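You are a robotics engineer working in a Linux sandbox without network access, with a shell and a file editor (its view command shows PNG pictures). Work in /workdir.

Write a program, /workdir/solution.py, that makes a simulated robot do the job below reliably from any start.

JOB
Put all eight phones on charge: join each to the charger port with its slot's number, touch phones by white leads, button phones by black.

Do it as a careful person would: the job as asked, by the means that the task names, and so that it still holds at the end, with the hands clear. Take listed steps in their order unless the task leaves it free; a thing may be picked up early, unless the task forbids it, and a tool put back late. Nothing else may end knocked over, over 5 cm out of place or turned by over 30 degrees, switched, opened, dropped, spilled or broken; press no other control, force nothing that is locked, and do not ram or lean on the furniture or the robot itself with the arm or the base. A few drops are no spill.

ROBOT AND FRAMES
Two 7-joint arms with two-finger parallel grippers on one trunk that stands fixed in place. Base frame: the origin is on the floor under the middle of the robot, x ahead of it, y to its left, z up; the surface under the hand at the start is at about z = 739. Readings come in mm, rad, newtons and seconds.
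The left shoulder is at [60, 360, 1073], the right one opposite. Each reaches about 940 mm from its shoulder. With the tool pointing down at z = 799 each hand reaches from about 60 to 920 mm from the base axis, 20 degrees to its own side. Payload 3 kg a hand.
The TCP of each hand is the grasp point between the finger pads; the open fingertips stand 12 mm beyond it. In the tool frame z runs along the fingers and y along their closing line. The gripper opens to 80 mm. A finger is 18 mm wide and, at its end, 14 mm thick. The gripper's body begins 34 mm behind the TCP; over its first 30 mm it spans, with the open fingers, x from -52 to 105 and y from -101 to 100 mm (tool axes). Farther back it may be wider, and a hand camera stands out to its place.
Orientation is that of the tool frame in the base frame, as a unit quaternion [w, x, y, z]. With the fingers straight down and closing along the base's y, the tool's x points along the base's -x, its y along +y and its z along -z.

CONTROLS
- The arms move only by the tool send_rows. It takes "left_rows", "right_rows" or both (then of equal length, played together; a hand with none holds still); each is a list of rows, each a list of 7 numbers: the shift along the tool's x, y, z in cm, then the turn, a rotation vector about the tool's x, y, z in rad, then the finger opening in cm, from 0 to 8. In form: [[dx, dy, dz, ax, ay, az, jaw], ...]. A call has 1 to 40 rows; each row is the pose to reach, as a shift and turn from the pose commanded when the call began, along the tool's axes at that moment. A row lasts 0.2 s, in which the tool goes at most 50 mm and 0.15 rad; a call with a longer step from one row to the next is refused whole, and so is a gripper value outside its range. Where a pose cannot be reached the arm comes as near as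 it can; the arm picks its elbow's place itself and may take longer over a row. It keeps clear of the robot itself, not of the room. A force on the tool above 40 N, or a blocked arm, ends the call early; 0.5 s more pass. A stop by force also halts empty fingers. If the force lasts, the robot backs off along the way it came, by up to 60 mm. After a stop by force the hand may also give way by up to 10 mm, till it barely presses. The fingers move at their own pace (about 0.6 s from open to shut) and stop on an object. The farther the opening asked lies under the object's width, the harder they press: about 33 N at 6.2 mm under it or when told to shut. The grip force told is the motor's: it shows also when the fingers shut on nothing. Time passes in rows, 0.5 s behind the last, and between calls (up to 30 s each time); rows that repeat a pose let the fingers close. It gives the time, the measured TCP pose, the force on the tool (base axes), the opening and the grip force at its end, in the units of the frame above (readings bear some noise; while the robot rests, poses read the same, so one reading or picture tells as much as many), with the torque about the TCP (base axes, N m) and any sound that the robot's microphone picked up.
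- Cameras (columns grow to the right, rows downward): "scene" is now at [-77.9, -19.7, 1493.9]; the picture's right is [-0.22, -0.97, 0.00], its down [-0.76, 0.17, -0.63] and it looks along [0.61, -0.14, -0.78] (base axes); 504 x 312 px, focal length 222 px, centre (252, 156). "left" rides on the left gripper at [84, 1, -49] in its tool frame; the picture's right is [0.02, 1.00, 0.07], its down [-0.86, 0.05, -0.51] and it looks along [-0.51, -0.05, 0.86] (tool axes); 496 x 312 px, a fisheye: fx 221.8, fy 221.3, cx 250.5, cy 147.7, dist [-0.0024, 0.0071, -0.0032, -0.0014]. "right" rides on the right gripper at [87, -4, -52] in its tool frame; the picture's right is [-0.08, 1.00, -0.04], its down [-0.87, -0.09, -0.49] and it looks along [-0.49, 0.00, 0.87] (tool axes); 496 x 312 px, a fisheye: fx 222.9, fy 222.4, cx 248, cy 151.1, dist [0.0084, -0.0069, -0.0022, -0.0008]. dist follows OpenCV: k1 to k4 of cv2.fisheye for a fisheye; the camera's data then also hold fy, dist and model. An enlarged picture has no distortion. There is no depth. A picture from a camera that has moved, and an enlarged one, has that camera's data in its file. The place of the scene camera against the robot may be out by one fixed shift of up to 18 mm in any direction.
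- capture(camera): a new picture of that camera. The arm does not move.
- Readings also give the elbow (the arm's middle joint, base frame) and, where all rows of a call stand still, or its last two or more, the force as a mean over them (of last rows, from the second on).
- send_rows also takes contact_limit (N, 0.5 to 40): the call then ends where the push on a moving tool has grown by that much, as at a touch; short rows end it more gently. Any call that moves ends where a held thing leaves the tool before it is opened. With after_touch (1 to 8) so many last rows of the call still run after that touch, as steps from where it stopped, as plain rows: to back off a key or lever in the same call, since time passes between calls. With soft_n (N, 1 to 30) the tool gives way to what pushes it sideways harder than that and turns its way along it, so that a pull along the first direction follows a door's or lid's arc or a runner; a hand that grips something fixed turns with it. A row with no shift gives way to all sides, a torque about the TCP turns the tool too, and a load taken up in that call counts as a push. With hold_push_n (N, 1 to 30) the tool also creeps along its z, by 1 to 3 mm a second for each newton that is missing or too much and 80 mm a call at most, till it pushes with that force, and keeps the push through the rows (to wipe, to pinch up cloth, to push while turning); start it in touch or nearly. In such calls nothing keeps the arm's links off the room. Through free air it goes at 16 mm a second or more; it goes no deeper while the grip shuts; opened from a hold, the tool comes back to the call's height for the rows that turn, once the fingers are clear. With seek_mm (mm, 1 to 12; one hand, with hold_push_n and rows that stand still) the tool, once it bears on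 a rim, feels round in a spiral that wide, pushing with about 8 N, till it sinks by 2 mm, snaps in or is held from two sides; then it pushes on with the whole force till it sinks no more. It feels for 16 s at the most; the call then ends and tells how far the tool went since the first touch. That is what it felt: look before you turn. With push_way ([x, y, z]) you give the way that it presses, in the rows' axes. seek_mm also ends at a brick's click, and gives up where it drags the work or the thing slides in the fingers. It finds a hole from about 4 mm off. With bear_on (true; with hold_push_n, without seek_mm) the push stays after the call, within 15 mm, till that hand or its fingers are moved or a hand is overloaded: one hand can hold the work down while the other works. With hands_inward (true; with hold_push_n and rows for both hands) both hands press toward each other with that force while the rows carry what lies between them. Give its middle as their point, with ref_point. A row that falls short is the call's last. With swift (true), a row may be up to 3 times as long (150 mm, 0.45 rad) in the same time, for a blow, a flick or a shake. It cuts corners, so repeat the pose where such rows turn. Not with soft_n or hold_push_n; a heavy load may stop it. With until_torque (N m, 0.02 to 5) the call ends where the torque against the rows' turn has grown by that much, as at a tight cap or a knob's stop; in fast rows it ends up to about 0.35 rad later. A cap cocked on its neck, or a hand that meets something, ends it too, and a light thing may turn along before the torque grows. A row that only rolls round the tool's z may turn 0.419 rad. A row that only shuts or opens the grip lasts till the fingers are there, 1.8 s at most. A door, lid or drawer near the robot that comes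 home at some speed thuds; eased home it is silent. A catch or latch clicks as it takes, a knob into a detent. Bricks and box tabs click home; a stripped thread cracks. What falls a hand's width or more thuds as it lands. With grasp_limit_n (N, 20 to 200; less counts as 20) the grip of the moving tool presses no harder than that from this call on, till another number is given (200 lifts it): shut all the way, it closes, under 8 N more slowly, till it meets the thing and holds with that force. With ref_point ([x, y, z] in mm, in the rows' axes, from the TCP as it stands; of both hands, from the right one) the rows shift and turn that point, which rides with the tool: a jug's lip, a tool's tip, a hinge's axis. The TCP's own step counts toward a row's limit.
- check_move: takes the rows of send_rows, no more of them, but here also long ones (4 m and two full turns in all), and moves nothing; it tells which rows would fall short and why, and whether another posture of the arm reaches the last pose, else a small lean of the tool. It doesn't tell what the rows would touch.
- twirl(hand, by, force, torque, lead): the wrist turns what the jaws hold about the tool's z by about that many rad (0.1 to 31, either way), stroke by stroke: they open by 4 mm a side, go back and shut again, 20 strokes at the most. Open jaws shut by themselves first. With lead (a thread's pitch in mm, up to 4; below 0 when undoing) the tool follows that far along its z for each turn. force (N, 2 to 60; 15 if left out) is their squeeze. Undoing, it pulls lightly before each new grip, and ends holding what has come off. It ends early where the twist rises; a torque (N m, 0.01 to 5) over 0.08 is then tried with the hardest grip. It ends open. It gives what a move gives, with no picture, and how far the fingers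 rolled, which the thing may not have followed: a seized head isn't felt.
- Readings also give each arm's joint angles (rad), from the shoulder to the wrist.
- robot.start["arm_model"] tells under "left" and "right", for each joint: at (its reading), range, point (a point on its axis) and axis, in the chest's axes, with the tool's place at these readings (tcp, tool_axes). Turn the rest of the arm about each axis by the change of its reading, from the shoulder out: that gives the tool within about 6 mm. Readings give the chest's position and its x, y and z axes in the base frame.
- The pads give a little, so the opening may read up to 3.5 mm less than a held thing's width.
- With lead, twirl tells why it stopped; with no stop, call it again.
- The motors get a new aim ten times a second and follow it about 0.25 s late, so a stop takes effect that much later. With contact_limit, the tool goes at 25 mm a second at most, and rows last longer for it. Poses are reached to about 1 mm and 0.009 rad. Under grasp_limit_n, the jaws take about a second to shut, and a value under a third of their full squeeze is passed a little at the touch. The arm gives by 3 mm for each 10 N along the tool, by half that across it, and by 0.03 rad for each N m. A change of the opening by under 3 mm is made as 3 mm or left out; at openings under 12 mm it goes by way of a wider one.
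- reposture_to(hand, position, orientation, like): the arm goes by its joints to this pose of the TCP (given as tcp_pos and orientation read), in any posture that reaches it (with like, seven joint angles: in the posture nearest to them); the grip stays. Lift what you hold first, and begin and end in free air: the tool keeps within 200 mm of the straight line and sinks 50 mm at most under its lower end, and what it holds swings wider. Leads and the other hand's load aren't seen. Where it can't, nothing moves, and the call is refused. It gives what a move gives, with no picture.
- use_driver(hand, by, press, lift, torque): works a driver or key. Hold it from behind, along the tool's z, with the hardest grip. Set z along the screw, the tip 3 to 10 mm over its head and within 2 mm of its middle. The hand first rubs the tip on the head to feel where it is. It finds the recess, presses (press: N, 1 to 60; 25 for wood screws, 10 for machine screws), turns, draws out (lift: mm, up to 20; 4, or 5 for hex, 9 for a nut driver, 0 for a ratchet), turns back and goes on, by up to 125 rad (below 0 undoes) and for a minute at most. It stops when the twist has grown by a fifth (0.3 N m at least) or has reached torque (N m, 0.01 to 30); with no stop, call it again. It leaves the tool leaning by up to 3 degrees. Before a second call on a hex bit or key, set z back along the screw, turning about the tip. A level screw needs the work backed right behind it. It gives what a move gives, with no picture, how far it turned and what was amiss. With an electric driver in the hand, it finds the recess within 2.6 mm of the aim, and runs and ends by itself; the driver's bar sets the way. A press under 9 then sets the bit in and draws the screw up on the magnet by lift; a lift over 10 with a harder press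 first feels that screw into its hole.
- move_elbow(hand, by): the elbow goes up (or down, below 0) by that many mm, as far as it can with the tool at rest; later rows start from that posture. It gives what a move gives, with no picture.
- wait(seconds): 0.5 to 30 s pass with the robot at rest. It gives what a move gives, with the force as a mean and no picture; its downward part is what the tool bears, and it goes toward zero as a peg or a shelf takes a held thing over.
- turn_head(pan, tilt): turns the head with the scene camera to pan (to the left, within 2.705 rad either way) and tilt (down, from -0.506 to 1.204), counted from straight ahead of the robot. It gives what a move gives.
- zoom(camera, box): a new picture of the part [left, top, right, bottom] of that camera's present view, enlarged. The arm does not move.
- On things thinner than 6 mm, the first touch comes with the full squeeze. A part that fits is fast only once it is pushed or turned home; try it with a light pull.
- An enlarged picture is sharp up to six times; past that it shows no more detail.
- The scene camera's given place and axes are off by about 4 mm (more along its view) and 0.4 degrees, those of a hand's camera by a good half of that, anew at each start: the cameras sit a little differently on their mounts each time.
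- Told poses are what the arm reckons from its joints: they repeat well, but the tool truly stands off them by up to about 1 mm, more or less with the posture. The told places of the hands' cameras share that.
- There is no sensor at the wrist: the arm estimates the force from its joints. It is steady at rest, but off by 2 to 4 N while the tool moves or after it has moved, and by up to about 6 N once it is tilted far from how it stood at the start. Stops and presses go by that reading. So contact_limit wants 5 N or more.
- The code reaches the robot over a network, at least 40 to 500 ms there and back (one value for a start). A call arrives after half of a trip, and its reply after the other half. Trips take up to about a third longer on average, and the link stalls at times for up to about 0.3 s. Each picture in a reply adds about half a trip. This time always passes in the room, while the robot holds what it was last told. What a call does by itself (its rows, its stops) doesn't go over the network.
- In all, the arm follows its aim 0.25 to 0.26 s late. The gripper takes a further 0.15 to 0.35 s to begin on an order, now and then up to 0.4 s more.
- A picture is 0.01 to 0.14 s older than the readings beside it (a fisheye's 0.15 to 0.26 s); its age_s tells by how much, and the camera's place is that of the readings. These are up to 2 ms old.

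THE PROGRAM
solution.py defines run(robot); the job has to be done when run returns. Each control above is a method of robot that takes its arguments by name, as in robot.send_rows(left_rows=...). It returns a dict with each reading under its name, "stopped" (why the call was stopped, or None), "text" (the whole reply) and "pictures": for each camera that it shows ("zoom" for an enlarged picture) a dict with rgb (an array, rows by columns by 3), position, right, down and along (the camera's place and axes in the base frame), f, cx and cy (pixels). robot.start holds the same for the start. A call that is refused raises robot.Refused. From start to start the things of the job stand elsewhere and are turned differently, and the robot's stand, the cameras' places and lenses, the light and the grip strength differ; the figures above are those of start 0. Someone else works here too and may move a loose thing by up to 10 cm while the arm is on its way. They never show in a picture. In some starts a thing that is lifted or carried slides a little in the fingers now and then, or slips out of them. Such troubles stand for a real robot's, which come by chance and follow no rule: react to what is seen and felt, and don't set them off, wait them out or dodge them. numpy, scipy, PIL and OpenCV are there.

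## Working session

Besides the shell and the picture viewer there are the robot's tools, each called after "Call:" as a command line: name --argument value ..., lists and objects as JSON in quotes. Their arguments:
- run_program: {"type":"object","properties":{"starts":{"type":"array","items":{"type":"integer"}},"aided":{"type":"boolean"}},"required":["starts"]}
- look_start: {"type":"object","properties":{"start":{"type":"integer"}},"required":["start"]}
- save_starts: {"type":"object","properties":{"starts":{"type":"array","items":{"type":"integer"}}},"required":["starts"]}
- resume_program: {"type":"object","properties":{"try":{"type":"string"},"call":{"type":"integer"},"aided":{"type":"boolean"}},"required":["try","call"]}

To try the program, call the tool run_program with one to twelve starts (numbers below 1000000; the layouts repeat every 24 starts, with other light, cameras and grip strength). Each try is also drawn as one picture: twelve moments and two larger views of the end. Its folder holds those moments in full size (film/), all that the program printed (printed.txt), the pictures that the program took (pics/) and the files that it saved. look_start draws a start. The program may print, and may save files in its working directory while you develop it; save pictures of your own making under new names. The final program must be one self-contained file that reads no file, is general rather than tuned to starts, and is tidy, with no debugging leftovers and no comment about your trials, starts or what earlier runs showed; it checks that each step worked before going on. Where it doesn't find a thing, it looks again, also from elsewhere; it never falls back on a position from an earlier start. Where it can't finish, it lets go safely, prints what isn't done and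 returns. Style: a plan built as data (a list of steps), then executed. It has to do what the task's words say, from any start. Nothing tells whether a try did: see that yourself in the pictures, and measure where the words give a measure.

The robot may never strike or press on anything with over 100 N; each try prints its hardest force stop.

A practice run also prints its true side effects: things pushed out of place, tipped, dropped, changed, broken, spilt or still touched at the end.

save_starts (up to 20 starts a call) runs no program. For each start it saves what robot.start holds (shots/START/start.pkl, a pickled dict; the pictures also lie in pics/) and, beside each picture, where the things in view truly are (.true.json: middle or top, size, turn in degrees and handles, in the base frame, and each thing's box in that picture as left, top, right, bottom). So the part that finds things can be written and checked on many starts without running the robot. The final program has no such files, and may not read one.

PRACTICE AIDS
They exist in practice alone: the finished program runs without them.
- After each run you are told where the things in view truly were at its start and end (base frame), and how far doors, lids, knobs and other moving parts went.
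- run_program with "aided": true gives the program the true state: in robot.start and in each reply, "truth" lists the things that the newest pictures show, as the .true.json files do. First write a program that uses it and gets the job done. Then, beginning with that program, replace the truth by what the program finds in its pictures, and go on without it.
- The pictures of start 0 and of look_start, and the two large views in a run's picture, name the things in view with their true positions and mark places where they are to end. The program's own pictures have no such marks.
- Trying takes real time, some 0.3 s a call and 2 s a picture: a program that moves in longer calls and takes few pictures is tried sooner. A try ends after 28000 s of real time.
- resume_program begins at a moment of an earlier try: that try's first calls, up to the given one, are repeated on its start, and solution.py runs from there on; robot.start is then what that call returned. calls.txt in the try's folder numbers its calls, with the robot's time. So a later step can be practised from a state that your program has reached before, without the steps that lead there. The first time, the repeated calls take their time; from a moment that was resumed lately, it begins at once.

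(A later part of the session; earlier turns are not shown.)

```bash
cd /workdir && ls && ls runs | tail -20 && for s in 3 9 1; do echo == $s; tail -30 runs/014_start$s/log.txt; done; wc -l parts/*
```

```text
dev
parts
pics
runs
shots
solution.py
start0
010_start3
011_start0
012_start1
012_start10
012_start11
012_start12
012_start2
012_start3
012_start4
012_start5
012_start6
012_start7
012_start8
012_start9
013_start1
013_start3
013_start9
014_start1
014_start3
014_start9
== 3
[0 0s] STEP clear_view
[2 5s] STEP find_station
[3 5s] STEP calibrate 1
[22 29s] calibrated left 54 0.09 10 [ 3.43 -2.09 -6.98  1.05 -1.51  1.34  1.01 -0.27  0.57 -0.22  0.13 -0.06 -0.01  0.12] [504.9  -77.33 738.02] -0.07
[22 29s] calibrated left 54 0.08 0 [ 0.03 -0.05 -0.03  0.19 -1.5   1.28  1.07 -0.33  0.58 -0.35  0.   -0.02 -0.11  0.04] [504.93 -77.39 737.99] -0.07
[22 29s] STEP calibrate -1
[42 59s] calibrated right 56 0.10 7 [ 1.   -2.05 -9.75  0.56 -0.79 -0.59  2.93  1.69 -0.78 -0.23  0.14  0.22 -0.07 -0.31] [504.47 -77.27 738.25] -0.07
[42 59s] calibrated right 56 0.09 0 [ 0.01  0.19 -0.1  -0.55 -0.78 -0.56  3.03  1.73 -0.9   0.32  0.01  0.15 -0.16 -0.44] [504.5  -77.08 738.15] -0.07
[42 59s] STEP plug_charger 7 -1 -1
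[48 67s] plugs 7 [(9.5, [-24.0, -201.0], 0.97), (16, [-64.0, -215.0], 0.97), (16, [-128.0, -109.0], 0.96), (9.5, [-89.0, -125.0], 0.95)]
[48 67s] options {'left': [], 'right': [7.2, 7.9, 8.2]}
[48 67s] move_lead right black 16 [-128.24 -108.66    4.5 ] 70.00 hold 0 0 0 to [ -75. -140.   12.]
[52 79s] fit 52 16 0.46 [-1.53 -1.82  0.  ] [ 0.  -0.  -1.8]
[54 84s] touch -0.15 [-0.22 -1.22  1.7 ]
[56 86s] closed 16.00 15.20 28.2
[62 103s] SETBACK the right arm finds no way
== 9
[0 0s] STEP clear_view
[2 5s] STEP find_station
[3 5s] STEP calibrate 1
[22 29s] calibrated left 60 0.09 6 [-0.27 -2.59 -2.98 -0.4  -1.71 -1.3  -4.1   0.47 -0.68  1.42  0.02 -0.02  0.    0.07] [481.66 -78.71 745.02] 0.09
[22 29s] calibrated left 62 0.08 0 [ 0.04 -0.   -0.03 -0.01 -1.74 -1.3  -3.99  0.5  -0.65  1.41 -0.04 -0.07 -0.08 -0.05] [481.7  -78.71 744.99] 0.09
[22 29s] STEP calibrate -1
[42 63s] calibrated right 57 0.12 0 [ 1.92 -0.12 -3.86 -0.55  0.97  0.29  2.84  0.67 -1.24  0.87  0.07 -0.09 -0.1  -0.08] [481.8  -78.23 744.14] 0.09
[42 63s] calibrated right 57 0.12 0 [-0.01  0.09 -0.06 -0.23  1.1   0.33  2.82  0.7  -1.4   1.08  0.06 -0.07 -0.1  -0.01] [481.79 -78.14 744.08] 0.09
[42 63s] STEP plug_charger 7 -1 -1
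[48 72s] plugs 7 [(16, [-78.0, -187.0], 0.98), (9.5, [-44.0, -210.0], 0.97), (16, [-119.0, -68.0], 0.97), (9.5, [-78.0, -85.0], 0.95), (9.5, [198.0, -182.0], 0.81)]
[48 72s] options {'left': [], 'right': [6.1, 6.9, 6.9]}
[48 72s] move_lead right black 16 [-119.12  -68.39    4.5 ] 78.00 hold 0 0 2 to [ -75. -140.   12.]
[52 85s] fit 52 16 0.53 [-1.74 -1.43  0.  ] [-0.   -0.   -2.56]
[54 90s] touch 1.12 [ 0.   0.  -0.7]
[56 93s] closed 16.00 15.10 31.3
[62 110s] SETBACK the right arm finds no way
== 1
[0 0s] STEP clear_view
[2 5s] STEP find_station
[3 5s] STEP calibrate 1
[18 22s] calibrated left 41 0.12 2 [ -0.61  -1.43 -13.11  -1.52   0.39  -3.61   2.49   0.52  -1.23   1.41   0.15  -0.42  -0.14   0.57] [ 450.58 -283.27  746.89] 0.06
[18 22s] calibrated left 43 0.11 0 [ 0.09 -0.02  0.05  0.    0.27 -3.3   2.74  0.85 -1.1   1.38  0.22 -0.49 -0.05  0.24] [ 450.67 -283.28  746.93] 0.06
[18 22s] STEP calibrate -1
[40 52s] calibrated right 54 0.14 4 [-3.31 -1.56 -6.33  0.36 -1.96 -3.51 -3.01  0.93  1.24 -0.14  0.11 -0.14 -0.01  0.21] [ 449.88 -283.45  747.67] 0.06
[40 52s] calibrated right 55 0.12 0 [ 0.    0.15 -0.04 -0.29 -1.91 -3.37 -3.    1.07  1.16  0.18  0.11 -0.1  -0.05  0.1 ] [ 449.88 -283.3   747.63] 0.06
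[40 52s] STEP plug_charger 7 -1 -1
[47 59s] plugs 7 [(16, [-105.0, -113.0], 0.97), (9.5, [-23.0, -236.0], 0.97), (9.5, [-62.0, -112.0], 0.97), (16, [-62.0, -244.0], 0.91)]
[47 59s] options {'left': [], 'right': [7.8, 7.9, 9.8]}
[47 59s] move_lead right black 16 [-104.67 -112.98    4.5 ] 92.00 hold 0 0 0 to [ -75. -140.   12.]
[52 70s] fit 52 16 0.51 [-0.55 -0.48  0.  ] [ 0.   -0.   -2.11]
[54 74s] touch 0.47 [0.51 0.17 0.1 ]
[56 76s] closed 16.00 15.10 38.9
[73 102s] plugs 7 [(9.5, [-57.0, -410.0], 0.98), (16, [-62.0, -245.0], 0.97), (9.5, [-24.0, -236.0], 0.96), (16, [-68.0, -121.0], 0.95)]
[73 102s] takeable? 16 [ -68.48 -121.1     4.5 ] 58.00 0.95 litter 0
[73 102s] options {'left': [], 'right': [12.5]}
[77 113s] REFUSED reposture_to it found no way there; nothing moved
[77 113s]   from right [ 0.52 -1.27 -1.13  2.88 -0.49  0.96  1.33] to [ 0.62 -1.3  -1.77  2.92 -0.9   0.7   1.83] [ -78.01 -136.37  158.46]
[77 113s] SETBACK the right arm finds no way
   84 parts/10_head.py
   24 parts/15_dev.py
   62 parts/20_model.py
   94 parts/30_kin.py
  108 parts/40_view.py
  208 parts/50_arm.py
   89 parts/60_station.py
  136 parts/65_chart.py
  164 parts/70_handle.py
  253 parts/80_job.py
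 1222 total
```

```bash
cd /workdir && cat parts/10_head.py parts/15_dev.py parts/20_model.py parts/30_kin.py
```

```text
"""Put eight phones on charge: each lead goes into its charger port, then into its phone.

Lengths are in mm. Places are given in the bench frame: its origin lies on the bench
under the middle of the charger's ports, x runs toward the rack, y to the left, z up.
"""
from dataclasses import dataclass

import cv2
import numpy as np
from scipy.optimize import least_squares
from scipy.spatial.transform import Rotation

# ---------------------------------------------------------------- geometry

EX, EY, EZ = np.eye(3)
DOWN = np.diag([-1.0, 1.0, -1.0])


def vec(*values):
    return np.array(values, float)


def unit(v):
    return v / (np.linalg.norm(v, axis=-1, keepdims=True) + 1e-12)


def turn(rotvec):
    return Rotation.from_rotvec(rotvec).as_matrix()


def rotvec_of(matrix):
    return Rotation.from_matrix(matrix).as_rotvec()


def heading(angle):
    return np.stack([np.cos(angle), np.sin(angle), np.zeros_like(angle)], -1)


def attitude(camera_side, lift):
    """Tool axes with the camera toward a heading, raised (or lowered) by an angle."""
    return turn(EZ * (camera_side - np.pi)) @ turn(EY * lift) @ DOWN


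def in_steps(poses, shift, twist):
    """The poses with others between them, at most that many mm and rad apart."""
    track = [poses[0]]
    for (start, was), (end, tool) in zip(poses, poses[1:]):
        change = rotvec_of(was.T @ tool)
        count = int(np.ceil(max(1, np.linalg.norm(end - start) / shift, np.linalg.norm(change) / twist)))
        track += [(start + (end - start) * share, was @ turn(change * share))
                  for share in np.arange(1, count + 1) / count]
    return track


def wrapped(angle):
    return (angle + np.pi) % (2 * np.pi) - np.pi


def grid(*axes):
    return np.stack(np.meshgrid(*axes, indexing="ij"), -1).astype(float)


def span(half, step):
    count = int(round(half / step))
    return np.arange(-count, count + 1) * float(step)


def ring(corners):
    return np.stack([corners, np.roll(corners, -1, 0)], 1)


def oblong(depth, width):
    corners = [(1, 1), (1, 0), (1, -1), (0, -1), (-1, -1), (-1, 0), (-1, 1), (0, 1)]
    return ring(np.array([(x * depth / 2, y * width / 2, 0) for x, y in corners]))


def circle(diameter):
    return ring(heading(np.arange(12) * np.pi / 6) * diameter / 2)


class Setback(Exception):
    """A step did not work; it may be tried again."""


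import pickle, time  # dev
np.set_printoptions(precision=2, suppress=True, linewidth=200)  # dev
LOG = []  # dev
CALLS = [0, 0.0]  # dev
def note(*a):  # dev
    LOG.append(f"[{CALLS[0]} {CALLS[1]:.0f}s] " + " ".join(f"{x:.2f}" if isinstance(x, (float, np.floating)) else str(x) for x in a))  # dev
    if CALLS[0]: open("log.txt", "w").write("\n".join(LOG) + "\n")  # dev
    else: print(LOG[-1])  # dev
def keep(name, thing):  # dev
    if CALLS[0]: pickle.dump([{k: v for k, v in t.__dict__.items() if k != "blurred"} if isinstance(t, View) else t for t in thing] if isinstance(thing, tuple) else thing, open(f"{name}.pkl", "wb"))  # dev
class Counting:  # dev
    def __init__(self, robot): self._r = robot  # dev
    def __getattr__(self, n):  # dev
        v = getattr(self._r, n)  # dev
        if n in ("start", "Refused"): return v  # dev
        def f(**k):  # dev
            CALLS[0] += 1  # dev
            try: r = v(**k)  # dev
            except self._r.Refused as e: note("REFUSED", n, str(e)[:150]); raise  # dev
            CALLS[1] = r.get("clock", CALLS[1])  # dev
            for p in (r.get("pictures") or {}).values(): p["call"] = CALLS[0]  # dev
            if r.get("stopped") and "contact_limit" not in k: note("STOPPED", n, r["stopped"])  # dev
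            return r  # dev
        return f  # dev
# ---------------------------------------------------------------- the equipment

BENCH_HEIGHT = 739.0
BENCH_TOP = np.array([[-180, -458], [308, 450]], float)
CHARGER_TOP = 30.0
PORTS = {n: vec(0, 135 - 30 * n, CHARGER_TOP) for n in range(1, 9)}
SOCKETS = {n: vec(164, 220 - 88 * n, 161) if n <= 4 else vec(92, 572 - 88 * n, 127)
           for n in range(1, 9)}

# Boxes (low corner, high corner) that the arms keep out of.
STATION = np.array([
    [[-31, -128, 0], [25, 128, 30]],         # charger
    [[-14, -152, 0], [12, 152, 7]],          # its screws
    [[53, -179, 0], [199, 179, 55]],         # rack
    [[84, -158, 0], [100, 158, 127]],        # button phones
    [[157, -170, 0], [171, 170, 161]],       # touch phones
], float)
MAINS_CORD = np.array([[20, -8, 0], [310, 8, 12]], float)
FIXTURES = np.concatenate([STATION, [
    [[306, -2000, 0], [900, 2000, 2000]],    # wall
    [[265, -50, 180], [900, 50, 300]],       # wall outlet
    [[-200, 448, 0], [900, 2000, 25]],       # the neighbour's mat
    [[150, 500, 0], [900, 2000, 330]],       # the neighbour's board
    [[-400, -2000, 0], [900, -540, 90]],     # things on the next table
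]])
WITH_CORDS = np.concatenate([FIXTURES, [[[-40, -130, 0], [60, 130, 130]], [[30, -160, 0], [190, 160, 230]]]])

BODY, SLEEVE, CORD = 24.0, 8.0, 365.0


@dataclass(eq=False)
class Kind:
    """A kind of plug. Its frame lies where the pin leaves the body, with x toward the tip."""
    width: float
    thick: float
    pin_width: float
    pin_thick: float
    pin: float
    rim: np.ndarray


CHARGER_PLUG = Kind(16, 9, 12, 4.5, 9, oblong(5.6, 13.2))
PHONE_PLUGS = {"white": Kind(12, 8, 8.3, 2.6, 6, np.vstack([oblong(3.4, 9), oblong(5.2, 10.8)])),
               "black": Kind(9.5, 9.5, 3.3, 1, 14, np.vstack([circle(4.4), circle(6.2)]))}
COLOURS = {n: "white" if n <= 4 else "black" for n in SOCKETS}
LANDMARKS = ([(place, CHARGER_PLUG.rim) for place in PORTS.values()]
             + [(place, PHONE_PLUGS[COLOURS[n]].rim) for n, place in SOCKETS.items()])


@dataclass(eq=False)
class Plug:
    """A plug that lies on the bench."""
    kind: Kind
    colour: str
    place: np.ndarray
    yaw: float
    likeness: float

    def at(self, ahead):
        return self.place + ahead * heading(self.yaw)


# ---------------------------------------------------------------- the arm's shape and reach

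def hand_spheres():
    """Rows of x, y, z, radius in the tool frame that cover the gripper, opened for a plug."""
    body = [(x, y, z, 5) for y in np.linspace(-97, 97, 17)
            for x, z in ((-14, -39), (14, -39), (-21, -62), (21, -62), (-20, -115), (20, -115))]
    back_box = [(-50, y, z, 2) for y in (-16, 0, 16) for z in (-53, -70, -86)]
    camera = [(93, 0, -63, 20), (68, 0, -78, 9), (48, 0, -88, 9)]
    wrist = [(0, 0, z, 50) for z in (-135, -170, -207, -240)] + [(0, -62, -138, 30)]
    fingers = [(x, side * y, z, 2) for side in (-1, 1) for x in (-7, 7)
               for y, z in ((10, 10), (23, 10), (23, -6), (35, -24))]
    return np.array(fingers + body + back_box + camera + wrist, float)


HAND = hand_spheres()


def box_gap(centres, radii, boxes):
    """Smallest distance of each set of spheres (..., n, 3) from the boxes."""
    gaps = [np.linalg.norm(np.maximum(np.maximum(low - centres, centres - high), 0), axis=-1)
            for low, high in boxes]
    return (np.min(gaps, 0) - radii).min(-1)


def placed(spheres, position, axes):
    return position[..., None, :] + spheres[:, :3] @ np.swapaxes(axes, -1, -2)


class Linkage:
    """Forward and inverse kinematics of one arm, for many postures at once."""

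    FOLD_LIMIT = 2.97   # beyond this the elbow brings the wrist against the shoulder
    LINK_RADII = vec(70, 70, 62, 62, 62, 62, 58, 58, 36, 36, 52, 52)

    def __init__(self, model, chest, frame):
        origin, axes = frame
        self.zero = np.array(model["at"])
        self.low, self.high = np.array(model["range"]).T
        self.high[3] = min(self.high[3], self.FOLD_LIMIT)
        self.points = (np.array(model["point"]) + chest - origin) @ axes
        self.axes = unit(np.array(model["axis"]) @ axes)
        self.tcp = (np.array(model["tcp"]) + chest - origin) @ axes
        self.tool = axes.T @ np.array(model["tool_axes"]).T
        self.cross = [np.cross(np.eye(3), axis) for axis in self.axes]

    def forward(self, q):
        """TCP, tool axes, joint places and joint axes of the postures q (n, 7)."""
        rot, shift = np.tile(np.eye(3), (len(q), 1, 1)), np.zeros((len(q), 3))
        points, axes = [], []
        for i, cross in enumerate(self.cross):
            points.append(rot @ self.points[i] + shift)
            axes.append(rot @ self.axes[i])
            angle = (q[:, i] - self.zero[i])[:, None, None]
            rot = rot @ (np.eye(3) + np.sin(angle) * cross + (1 - np.cos(angle)) * (cross @ cross))
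            shift = points[-1] - rot @ self.points[i]
        return rot @ self.tcp + shift, rot @ self.tool, np.stack(points, 1), np.stack(axes, 1)

    def inverse(self, q, position, tool=None, steps=15, ease=0.0):
        """Postures near q that reach the pose, and which of them do.

        Without tool axes only the place counts; ease draws the joints off their ends.
        """
        weight = 0.0 if tool is None else 0.3
        for step in range(steps):
            tcp, now, points, axes = self.forward(q)
            twist = 0 * tcp if tool is None else rotvec_of(tool @ np.swapaxes(now, 1, 2))
            error = np.hstack([(position - tcp) / 1000, twist * weight])
            jac_t = np.concatenate([np.cross(axes, tcp[:, None] - points) / 1000, axes * weight], 2)
            jac = np.swapaxes(jac_t, 1, 2)
            drift = np.exp(8 * (self.low - q)) - np.exp(8 * (q - self.high))
            drift *= (ease if step < steps - 6 else 0) / (np.abs(drift).max(1, keepdims=True) + 0.03)
            rest = error[..., None] - jac @ drift[..., None]
            change = drift + (jac_t @ np.linalg.solve(jac @ jac_t + 1e-5 * np.eye(6), rest))[..., 0]
            change /= np.maximum(1, np.abs(change).max(1, keepdims=True) / 0.3)
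            q = np.clip(q + change, self.low + 0.01, self.high - 0.01)
        return q, np.linalg.norm(error, axis=1) < 3e-4

    def strain(self, q):
        return (np.exp(6 * (self.low - q)) + np.exp(6 * (q - self.high))).sum(-1)

    def link_centres(self, points, axes):
        """Centres of the spheres that cover the arm from the shoulder to the wrist."""
        shoulder, elbow, wrist = points[:, 1], points[:, 3], points[:, 5]
        fore = axes[:, 4] * np.sign(np.sum(axes[:, 4] * (wrist - elbow), 1, keepdims=True))
        side = axes[:, 5]
        return np.stack([
            shoulder + 60 * axes[:, 1], shoulder - 60 * axes[:, 1],
            0.6 * shoulder + 0.4 * points[:, 2], 0.3 * shoulder + 0.7 * points[:, 2],
            elbow + 50 * axes[:, 3], elbow - 50 * axes[:, 3],
            wrist - 290 * fore, wrist - 220 * fore,
            wrist - 150 * fore + 70 * side, wrist - 80 * fore + 85 * side,
            wrist + 78 * side, wrist], 1)
```

```bash
cd /workdir && cat parts/40_view.py parts/50_arm.py parts/60_station.py
```

```text
# ---------------------------------------------------------------- pictures

def sample(image, pixels):
    """The image's values between its pixels, for columns and rows (..., 2)."""
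    flat = pixels.reshape(-1, 2).astype(np.float32)
    padded = np.resize(flat, (-(-len(flat) // 1024), 1024, 2))
    values = cv2.remap(image, padded, None, cv2.INTER_LINEAR, borderMode=cv2.BORDER_REPLICATE)
    return values.reshape(-1, *image.shape[2:])[:len(flat)].reshape(pixels.shape[:-1] + image.shape[2:])


class View:
    """An undistorted picture whose camera is placed in a given frame."""

    def __init__(self, picture, frame, mount_error=np.zeros(6)):
        origin, axes = frame
        told = np.column_stack([picture["right"], picture["down"], picture["along"]])
        self.picture = picture
        self.axes = axes.T @ told @ turn(mount_error[3:])
        self.place = (picture["position"] + told @ mount_error[:3] - origin) @ axes
        self.focal = picture["f"]
        self.middle = vec(picture["cx"], picture["cy"]) - 0.5
        self.size = vec(*picture["rgb"].shape[1::-1])
        self.blurred = {}

    def pixels(self, points):
        seen = (points - self.place) @ self.axes
        return self.middle + self.focal * seen[..., :2] / np.maximum(seen[..., 2:], 1)

    def shows(self, points, border=1):
        pixels = self.pixels(points)
        return ((pixels >= border) & (pixels <= self.size - 1 - border)).all(-1)

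    def scale(self, point):
        """Pixels to a mm at a point."""
        return self.focal / np.linalg.norm(point - self.place)

    def at_pixels(self, pixels, blur):
        if blur not in self.blurred:
            self.blurred[blur] = cv2.GaussianBlur(self.picture["rgb"].astype(np.float32), (0, 0), blur)
        return sample(self.blurred[blur], pixels)

    def colours(self, points):
        return self.at_pixels(self.pixels(points), 0.7)

    def edge_fit(self, edges, blur):
        """From 0 to 1: how plainly the colour changes across each edge (..., 2, 3)."""
        blur = 1.5 ** round(np.log(np.clip(blur, 1, 12)) / np.log(1.5))
        ends = self.pixels(edges)
        run = ends[..., 1:, :] - ends[..., :1, :]
        across = unit(run[..., ::-1] * (1, -1)) * blur
        along = ends[..., :1, :] + run * vec(0.125, 0.375, 0.625, 0.875)[:, None]
        sides = [np.sqrt(self.at_pixels(along + way * across, blur)) for way in (-1, 1)]
        step = np.linalg.norm((sides[0] - sides[1]).mean(-2), axis=-1)
        return step / (step + 1.5)


def fit_outline(views, outline, limits, reach, worth=None):
    """The values within their limits whose outline lies best on the views' edges, and how well.

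    outline maps values (n, k) to edges (n, m, 2, 3); reach tells how many mm it may be off.
    """
    random = np.random.default_rng(0)
    tries = random.uniform(-1, 1, (1500, len(limits)))
    centre = outline(tries[:1] * 0).mean((0, 1, 2))
    for width in np.geomspace(max(reach / 12, 0.3), 0.02, 14):
        edges = outline(tries * limits)
        fits = [view.edge_fit(edges, width * view.scale(centre)) for view in views]
        scores = np.average(np.mean(fits, 0), axis=-1, weights=worth)
        order = np.argsort(-scores)
        best = tries[order[:20]]
        base, one, another = best[random.integers(20, size=(3, 250))]
        jitter = random.normal(0, width / reach, base.shape)
        tries = np.vstack([best, np.clip(base + 0.5 * (one - another) + jitter, -1, 1)])
    return best[0] * limits, scores[order[0]]


def charger_pattern(step):
    """The charger's top from above: white, with dark ports and numbers, on a darker bench."""
    x, y = np.moveaxis(grid(span(42, step), span(150, step)), -1, 0)
    off_port = np.where(np.abs(y) < 120, np.abs(y % 30 - 15), 99)
    pattern = np.where((np.abs(x + 3) < 27) & (np.abs(y) < 127), 1.0, 0.25)
    pattern[(np.abs(x) < 3) & (off_port < 6.5)] = 0.1
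    pattern[(np.abs(x + 18) < 9) & (off_port < 4.5)] = 0.4
    return cv2.GaussianBlur(pattern.astype(np.float32), (0, 0), 0.8)


def match_charger(view, around, reach, yaws, rises, step):
    """Likeness, and the bench frame within the view's frame, of the best match."""
    pattern = charger_pattern(step)
    plane = grid(span(reach[0] + 42, step), span(reach[1] + 150, step), [CHARGER_TOP])[:, :, 0]
    best = (-1.0, None)
    for yaw in yaws:
        axes = turn(EZ * yaw)
        for rise in rises:
            points = plane @ axes.T + around + rise * EZ
            whiteness = view.colours(points).min(-1)
            likeness = cv2.matchTemplate(whiteness, pattern, cv2.TM_CCOEFF_NORMED)
            i, j = np.unravel_index(likeness.argmax(), likeness.shape)
            top = points[i + pattern.shape[0] // 2, j + pattern.shape[1] // 2]
            if likeness[i, j] > best[0] and view.shows(top):
                best = (float(likeness[i, j]), (top - CHARGER_TOP * EZ, axes))
    return best


def nested(outer, inner):
    return outer[0] + outer[1] @ inner[0], outer[1] @ inner[1]


# ---------------------------------------------------------------- moving an arm

BASE = (np.zeros(3), np.eye(3))
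PARKED = vec(-0.75, -0.45, 0, 2.25, 0, 1.35, 0)


class Arm:
    """One arm with its camera, commanded in its own estimate of the bench frame."""

    def __init__(self, robot, name):
        self.robot, self.name = robot, name
        self.side = 1 if name == "left" else -1
        self.other = None
        self.reply = robot.start
        self.jaw = 80.0
        self.mount_error = np.zeros(6)
        self.sockets = dict(SOCKETS)
        self.random = np.random.default_rng(0)
        self.set_frame(BASE)
        self.lens = robot.start["pictures"][name]
        camera = View(self.lens, BASE)
        self.lens_place = (camera.place - self.position) @ self.tool
        self.lens_axes = self.tool.T @ camera.axes

    def set_frame(self, frame):
        start = self.robot.start
        self.frame = frame
        self.linkage = Linkage(start["arm_model"][self.name], vec(*start["chest position"]), frame)
        self.position, self.tool = self.measured()

    def reading(self, what):
        return np.array(self.reply[f"{self.name}_{what}"], float)

    def measured(self):
        origin, axes = self.frame
        tool = Rotation.from_quat(np.roll(self.reading("orientation"), -1)).as_matrix()
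        return (self.reading("tcp_pos") - origin) @ axes, axes.T @ tool

    @property
    def joints(self):
        return self.reading("joint angles")

    @property
    def opening(self):
        return float(self.reading("grip_width"))

    @property
    def force(self):
        return self.reading("contact_force") @ self.frame[1]

    @property
    def camera_place(self):
        return self.position + self.tool @ self.lens_place

    def look(self, point, radius):
        """An enlarged view of the surroundings of a point."""
        seen = ((point - self.position) @ self.tool - self.lens_place) @ self.lens_axes
        off_axis = np.arctan2(np.hypot(*seen[:2]), seen[2])
        pixel = vec(self.lens["cx"], self.lens["cy"]) + self.lens["f"] * off_axis * unit(seen[:2])
        half = self.lens["f"] * np.arctan(radius / np.linalg.norm(seen))
        size = vec(*self.lens["rgb"].shape[1::-1])
        box = np.r_[np.clip(pixel - half, 0, size - 30), np.clip(pixel + half, 30, size)]
        reply = self.robot.zoom(camera=self.name, box=[int(round(v)) for v in box])
        return View(reply["pictures"]["zoom"], self.frame, self.mount_error)

    def follow(self, poses, pace=20.0, jaw=None, rest=0, **options):
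        """Go straight from pose to pose, at so many mm a row; False if stopped on the way."""
        self.jaw = self.jaw if jaw is None else jaw
        track = in_steps([(self.position, self.tool), *poses], pace, 0.11)[1:]
        track += track[-1:] * rest
        for first in range(0, len(track), 40):
            part = track[first:first + 40]
            rows = [[*((place - self.position) @ self.tool / 10), *rotvec_of(self.tool.T @ tool),
                     self.jaw / 10] for place, tool in part]
            self.reply = self.robot.send_rows(**{f"{self.name}_rows": np.array(rows).tolist()}, **options)
            if self.reply["stopped"] or "out of reach" in self.reply["text"]:
                if not self.reply["stopped"]: note("SHORT", self.reply["text"][:200], self.joints)  # dev
                self.position, self.tool = self.measured()
                return False
            self.position, self.tool = part[-1]
        return True

    def glide(self, *places, **options):
        return self.follow([(place, self.tool) for place in places or [self.position]], **options)

    def swing(self, q, pose=None):
        """Go by the joints to a posture; False if refused or stopped."""
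        position, tool = pose or [part[0] for part in self.linkage.forward(q[None])[:2]]
        origin, axes = self.frame
        quaternion = np.roll(Rotation.from_matrix(axes @ tool).as_quat(), 1)
        try:
            self.reply = self.robot.reposture_to(
                hand=self.name, position=(origin + axes @ position).tolist(),
                orientation=quaternion.tolist(), like=q.tolist())
        except self.robot.Refused:
            note("  from", self.name, self.joints, "to", q, position)  # dev
            return False
        self.position, self.tool = self.measured() if self.reply["stopped"] else (position, tool)
        return not self.reply["stopped"]

    def spheres(self, q):
        tcp, tool, points, axes = self.linkage.forward(q)
        centres = np.concatenate([self.linkage.link_centres(points, axes), placed(HAND, tcp, tool)], 1)
        return centres, np.r_[Linkage.LINK_RADII, HAND[:, 3]]

    def room(self, q, boxes):
        """For each posture, its gap to the bench, the boxes and the rest of the robot."""
        centres, radii = self.spheres(q)
        links = len(Linkage.LINK_RADII)
        padded = radii + 10 * (np.arange(len(radii)) < links)
        gap = np.minimum(box_gap(centres, padded, boxes), (centres[..., 2] - padded).min(1) + 3)
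        origin, axes = self.frame
        posts = [((vec(-150, 0, z) - origin) @ axes, 35) for z in range(800, 1500, 60)]
        posts += [((vec(-105, 0, 1490) - origin) @ axes, 70)]
        posts += [(arm.linkage.points[0] - drop * EZ, 75)
                  for arm in (self, self.other) for drop in (0, 80, 160, 240, 320)]
        others, other_radii = self.other.spheres(self.other.joints[None])
        posts += [(c, r + 30) for c, r in zip(others[0], other_radii) if r > 15]
        for centre, radius in posts:
            apart = np.linalg.norm(centres[:, 4:] - centre, axis=-1) - radii[4:] - radius
            gap = np.minimum(gap, apart.min(1) + 15)
        return gap

    def postures(self, poses, boxes=FIXTURES):
        """Postures at the first pose from which rows lead on through the rest, with their costs."""
        linkage, track = self.linkage, in_steps(poses, 40, 0.25)
        seeds = np.vstack([self.joints, self.joints + self.random.normal(0, 0.7, (24, 7)),
                           self.random.uniform(linkage.low, linkage.high, (70, 7))])
        starts = []
        for anchor in {0, len(track) - 1}:
            q, good = linkage.inverse(seeds.clip(linkage.low, linkage.high), *track[anchor], 45, 0.1)
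            for pose in track[:anchor][::-1]:
                q, good = linkage.inverse(q[good], *pose, 6) if good.any() else (q, good)
            starts.append(q[good])
        first = q = np.vstack(starts)
        cost = np.zeros(len(q))
        for pose in track:
            if len(q):
                moved, good = linkage.inverse(q, *pose, 6)
                good &= (np.abs(moved - q).max(1) < 0.7) & (self.room(moved, boxes) > 0)
                first, q, cost = first[good], moved[good], np.maximum(cost, linkage.strain(moved))[good]
        cost = 6 * cost + np.linalg.norm(first - self.joints, axis=1)
        kept = []
        for index in np.argsort(cost):
            if all(np.abs(first[index] - earlier).max() > 0.35 for _, earlier in kept):
                kept.append((cost[index], first[index]))
        return kept

    def route(self, goal, via, boxes, bulge):
        """A few postures that lead to the goal with the TCP passing the given places."""
        linkage = self.linkage
        ends = np.array([self.joints, goal])
        tips = linkage.forward(ends)[0]
        corners = np.vstack([tips[0], *via, tips[1]])
        run = np.r_[0, np.cumsum(np.linalg.norm(np.diff(corners, axis=0), axis=1) + 1)]
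        share = np.linspace(0, 1, 31)
        track = np.column_stack([np.interp(share * run[-1], run, c) for c in corners.T])
        eased = (share + share * share * (3 - 2 * share))[:, None] / 2
        q = ends[0] + eased * (ends[1] - ends[0]) + np.sin(np.pi * eased) * bulge
        q, _ = linkage.inverse(q, track, None, 12)
        q[[0, -1]] = ends
        end_room = self.room(ends, boxes)
        needed = np.minimum(20, np.minimum(end_room[0] - 3 + 100 * share,
                                           end_room[1] - 3 + 100 * (1 - share)))

        def direct(i, j):
            between = np.linspace(q[i], q[j], 2 * (j - i) + 1)
            index = np.linspace(i, j, len(between))
            tcp, tool = linkage.forward(between)[:2]
            stray = np.linalg.norm(tcp[:, None] - track[i:j + 1], axis=-1).min(1).max()
            return (stray < 45 and tool[:, 2, 2].max() < -0.3
                    and tcp[:, 2].min() > tcp[[0, -1], 2].min() - 25
                    and (self.room(between, boxes) >= np.interp(index, range(31), needed)).all())

        if (self.room(q, boxes) < needed).any() or np.abs(np.diff(q, axis=0)).max() > 0.6:
            return None
        stops = [0]
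        while stops[-1] < 30:
            ahead = sorted({min(30, stops[-1] + n) for n in (30, 20, 15, 10, 6, 3, 1)}, reverse=True)
            stop = next((j for j in ahead if direct(stops[-1], j)), None)
            if stop is None:
                return None
            stops.append(stop)
        return q[stops[1:]]

    def travel(self, poses, boxes=FIXTURES, options=None):
        """Go through free air to the first pose, in a posture that suits the later ones."""
        options = options or self.postures(poses, boxes)
        for attempt in range(8):
            for _, goal in options[:1 + attempt // 2]:
                height = max(self.position[2], poses[0][0][2]) + 30 * min(attempt, 4)
                via = [vec(*place[:2], height) for place in (self.position, poses[0][0])]
                bulge = self.random.normal(0, 0.5, 7) * (attempt > 2)
                way = self.route(goal, via if attempt else [], boxes, bulge)
                if way is None:
                    continue
                if all(self.swing(q) for q in way[:-1]) and self.swing(goal, poses[0]):
                    return
                if self.reply["stopped"]:
                    raise Setback(f"the {self.name} arm met something on its way")
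        raise Setback(f"the {self.name} arm finds no way")

    def park(self):
        if np.abs(self.joints - PARKED).max() > 0.2:
            pose = [part[0] for part in self.linkage.forward(PARKED[None])[:2]]
            self.travel([pose], WITH_CORDS, [(0, PARKED)])


# ---------------------------------------------------------------- finding the station

def find_station(robot, arms):
    """Find the charger with the head's camera, turning the head if need be."""
    pan, tilt = robot.start["head pan, tilt"]
    size = vec(*robot.start["pictures"]["scene"]["rgb"].shape[1::-1])
    box = np.r_[size // 4, 3 * size // 4].astype(int).tolist()
    for aside, lower in ((0, 0), (0.4, 0), (-0.4, 0), (0, 0.25), (0, -0.25), (0.8, 0), (-0.8, 0)):
        if aside or lower:
            robot.turn_head(pan=pan + aside, tilt=min(tilt + lower, 1.2))
        view = View(robot.zoom(camera="scene", box=box)["pictures"]["zoom"], BASE)
        likeness, frame = match_charger(view, vec(500, -50, BENCH_HEIGHT), (220, 450),
                                        np.radians(span(24, 3)), [0], 3)
        if likeness > 0.65:
            for arm in arms:
                arm.set_frame(frame)
            return
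    raise Setback("the charger is nowhere to be seen")


def find_rim(views, place, rim, reach, rise=0.0):
    """Where the mouth of a port or socket shows near its place, and how plainly."""
    shift, score = fit_outline(views, lambda shifts: place + rim + shifts[:, None, None],
                               vec(reach, reach, rise), reach)
    return place + shift, score


def sight_station(arm):
    """Pictures of the ports and sockets with the hand turned several ways."""
    stands = [(vec(20, 0, 290), attitude(np.pi, 0.2)), (vec(60, 0, 260), attitude(np.pi, 0)),
              (vec(110, 0, 270), attitude(arm.side * 1.9, 0.3)),
              (vec(110, 0, 270), attitude(-arm.side * 1.9, 0.3)),
              (vec(30, 0, 250), attitude(np.pi, -0.6))]
    sights = [(CHARGER_TOP * EZ, 130), (vec(128, 88, 144), 85), (vec(128, -88, 144), 85)]
    likeness, pictures = 0.0, []
    for stand in stands:
        try:
            arm.travel([stand])
        except Setback:
            continue
        if likeness < 0.65:
            likeness, frame = match_charger(arm.look(CHARGER_TOP * EZ, 190), 0 * EZ, (50, 50),
                                            np.radians(span(4, 0.5)), span(21, 3), 2)
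            arm.set_frame(nested(arm.frame, frame) if likeness >= 0.65 else arm.frame)
        else:
            pictures += [arm.look(middle, radius).picture for middle, radius in sights
                         if unit(arm.camera_place - middle)[2] > 0.55]
    return pictures


def fit_station(arm, pictures, reach):
    """Fit the bench frame and the seat of the hand's camera to the ports and sockets."""
    sightings = []
    for picture in pictures:
        view = View(picture, arm.frame, arm.mount_error)
        for index, (place, rim) in enumerate(LANDMARKS):
            if view.shows(place, 25) and unit(view.place - place)[2] > 0.55:
                found, score = find_rim([view], place, rim, reach)
                if score > 0.4:
                    sightings.append((picture, index, view.pixels(found), view.scale(found)))
    if len(sightings) < 20:
        raise Setback(f"the {arm.name} hand sees too little of the station")

    def misfit(values):
        frame = nested(arm.frame, (values[:3], turn(EZ * values[3] / 300)))
        mount_error = values[4:10] / (1, 1, 1, 300, 300, 300)
        places = np.array([place for place, _ in LANDMARKS])
        places[8:] = places[8:] @ turn(EZ * values[10] / 300) + values[11:]
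        misses = [(View(picture, frame, mount_error).pixels(places[index]) - pixel) / scale
                  for picture, index, pixel, scale in sightings]
        doubts = values[4:] * np.r_[[0.12] * 3, [0.25] * 3, [0.8] * 4]
        return np.r_[np.ravel(misses), doubts], frame, mount_error, places

    best = least_squares(lambda values: misfit(values)[0], np.zeros(14), loss="soft_l1", f_scale=0.3)
    misses, frame, arm.mount_error, places = misfit(best.x)
    arm.sockets = dict(zip(SOCKETS, places[8:]))
    arm.set_frame(frame)
    note("calibrated", arm.name, len(sightings), np.median(np.abs(misses)), (np.abs(misses) > 1.5).sum(), best.x, frame[0], rotvec_of(frame[1])[2])  # dev
    return np.median(np.abs(misses))


def calibrate(arm):
    arm.other.park()
    pictures = sight_station(arm)
    fit_station(arm, pictures, 9)
    if fit_station(arm, pictures, 3) > 0.5:
        raise Setback(f"the {arm.name} hand's pictures of the station do not agree")
```

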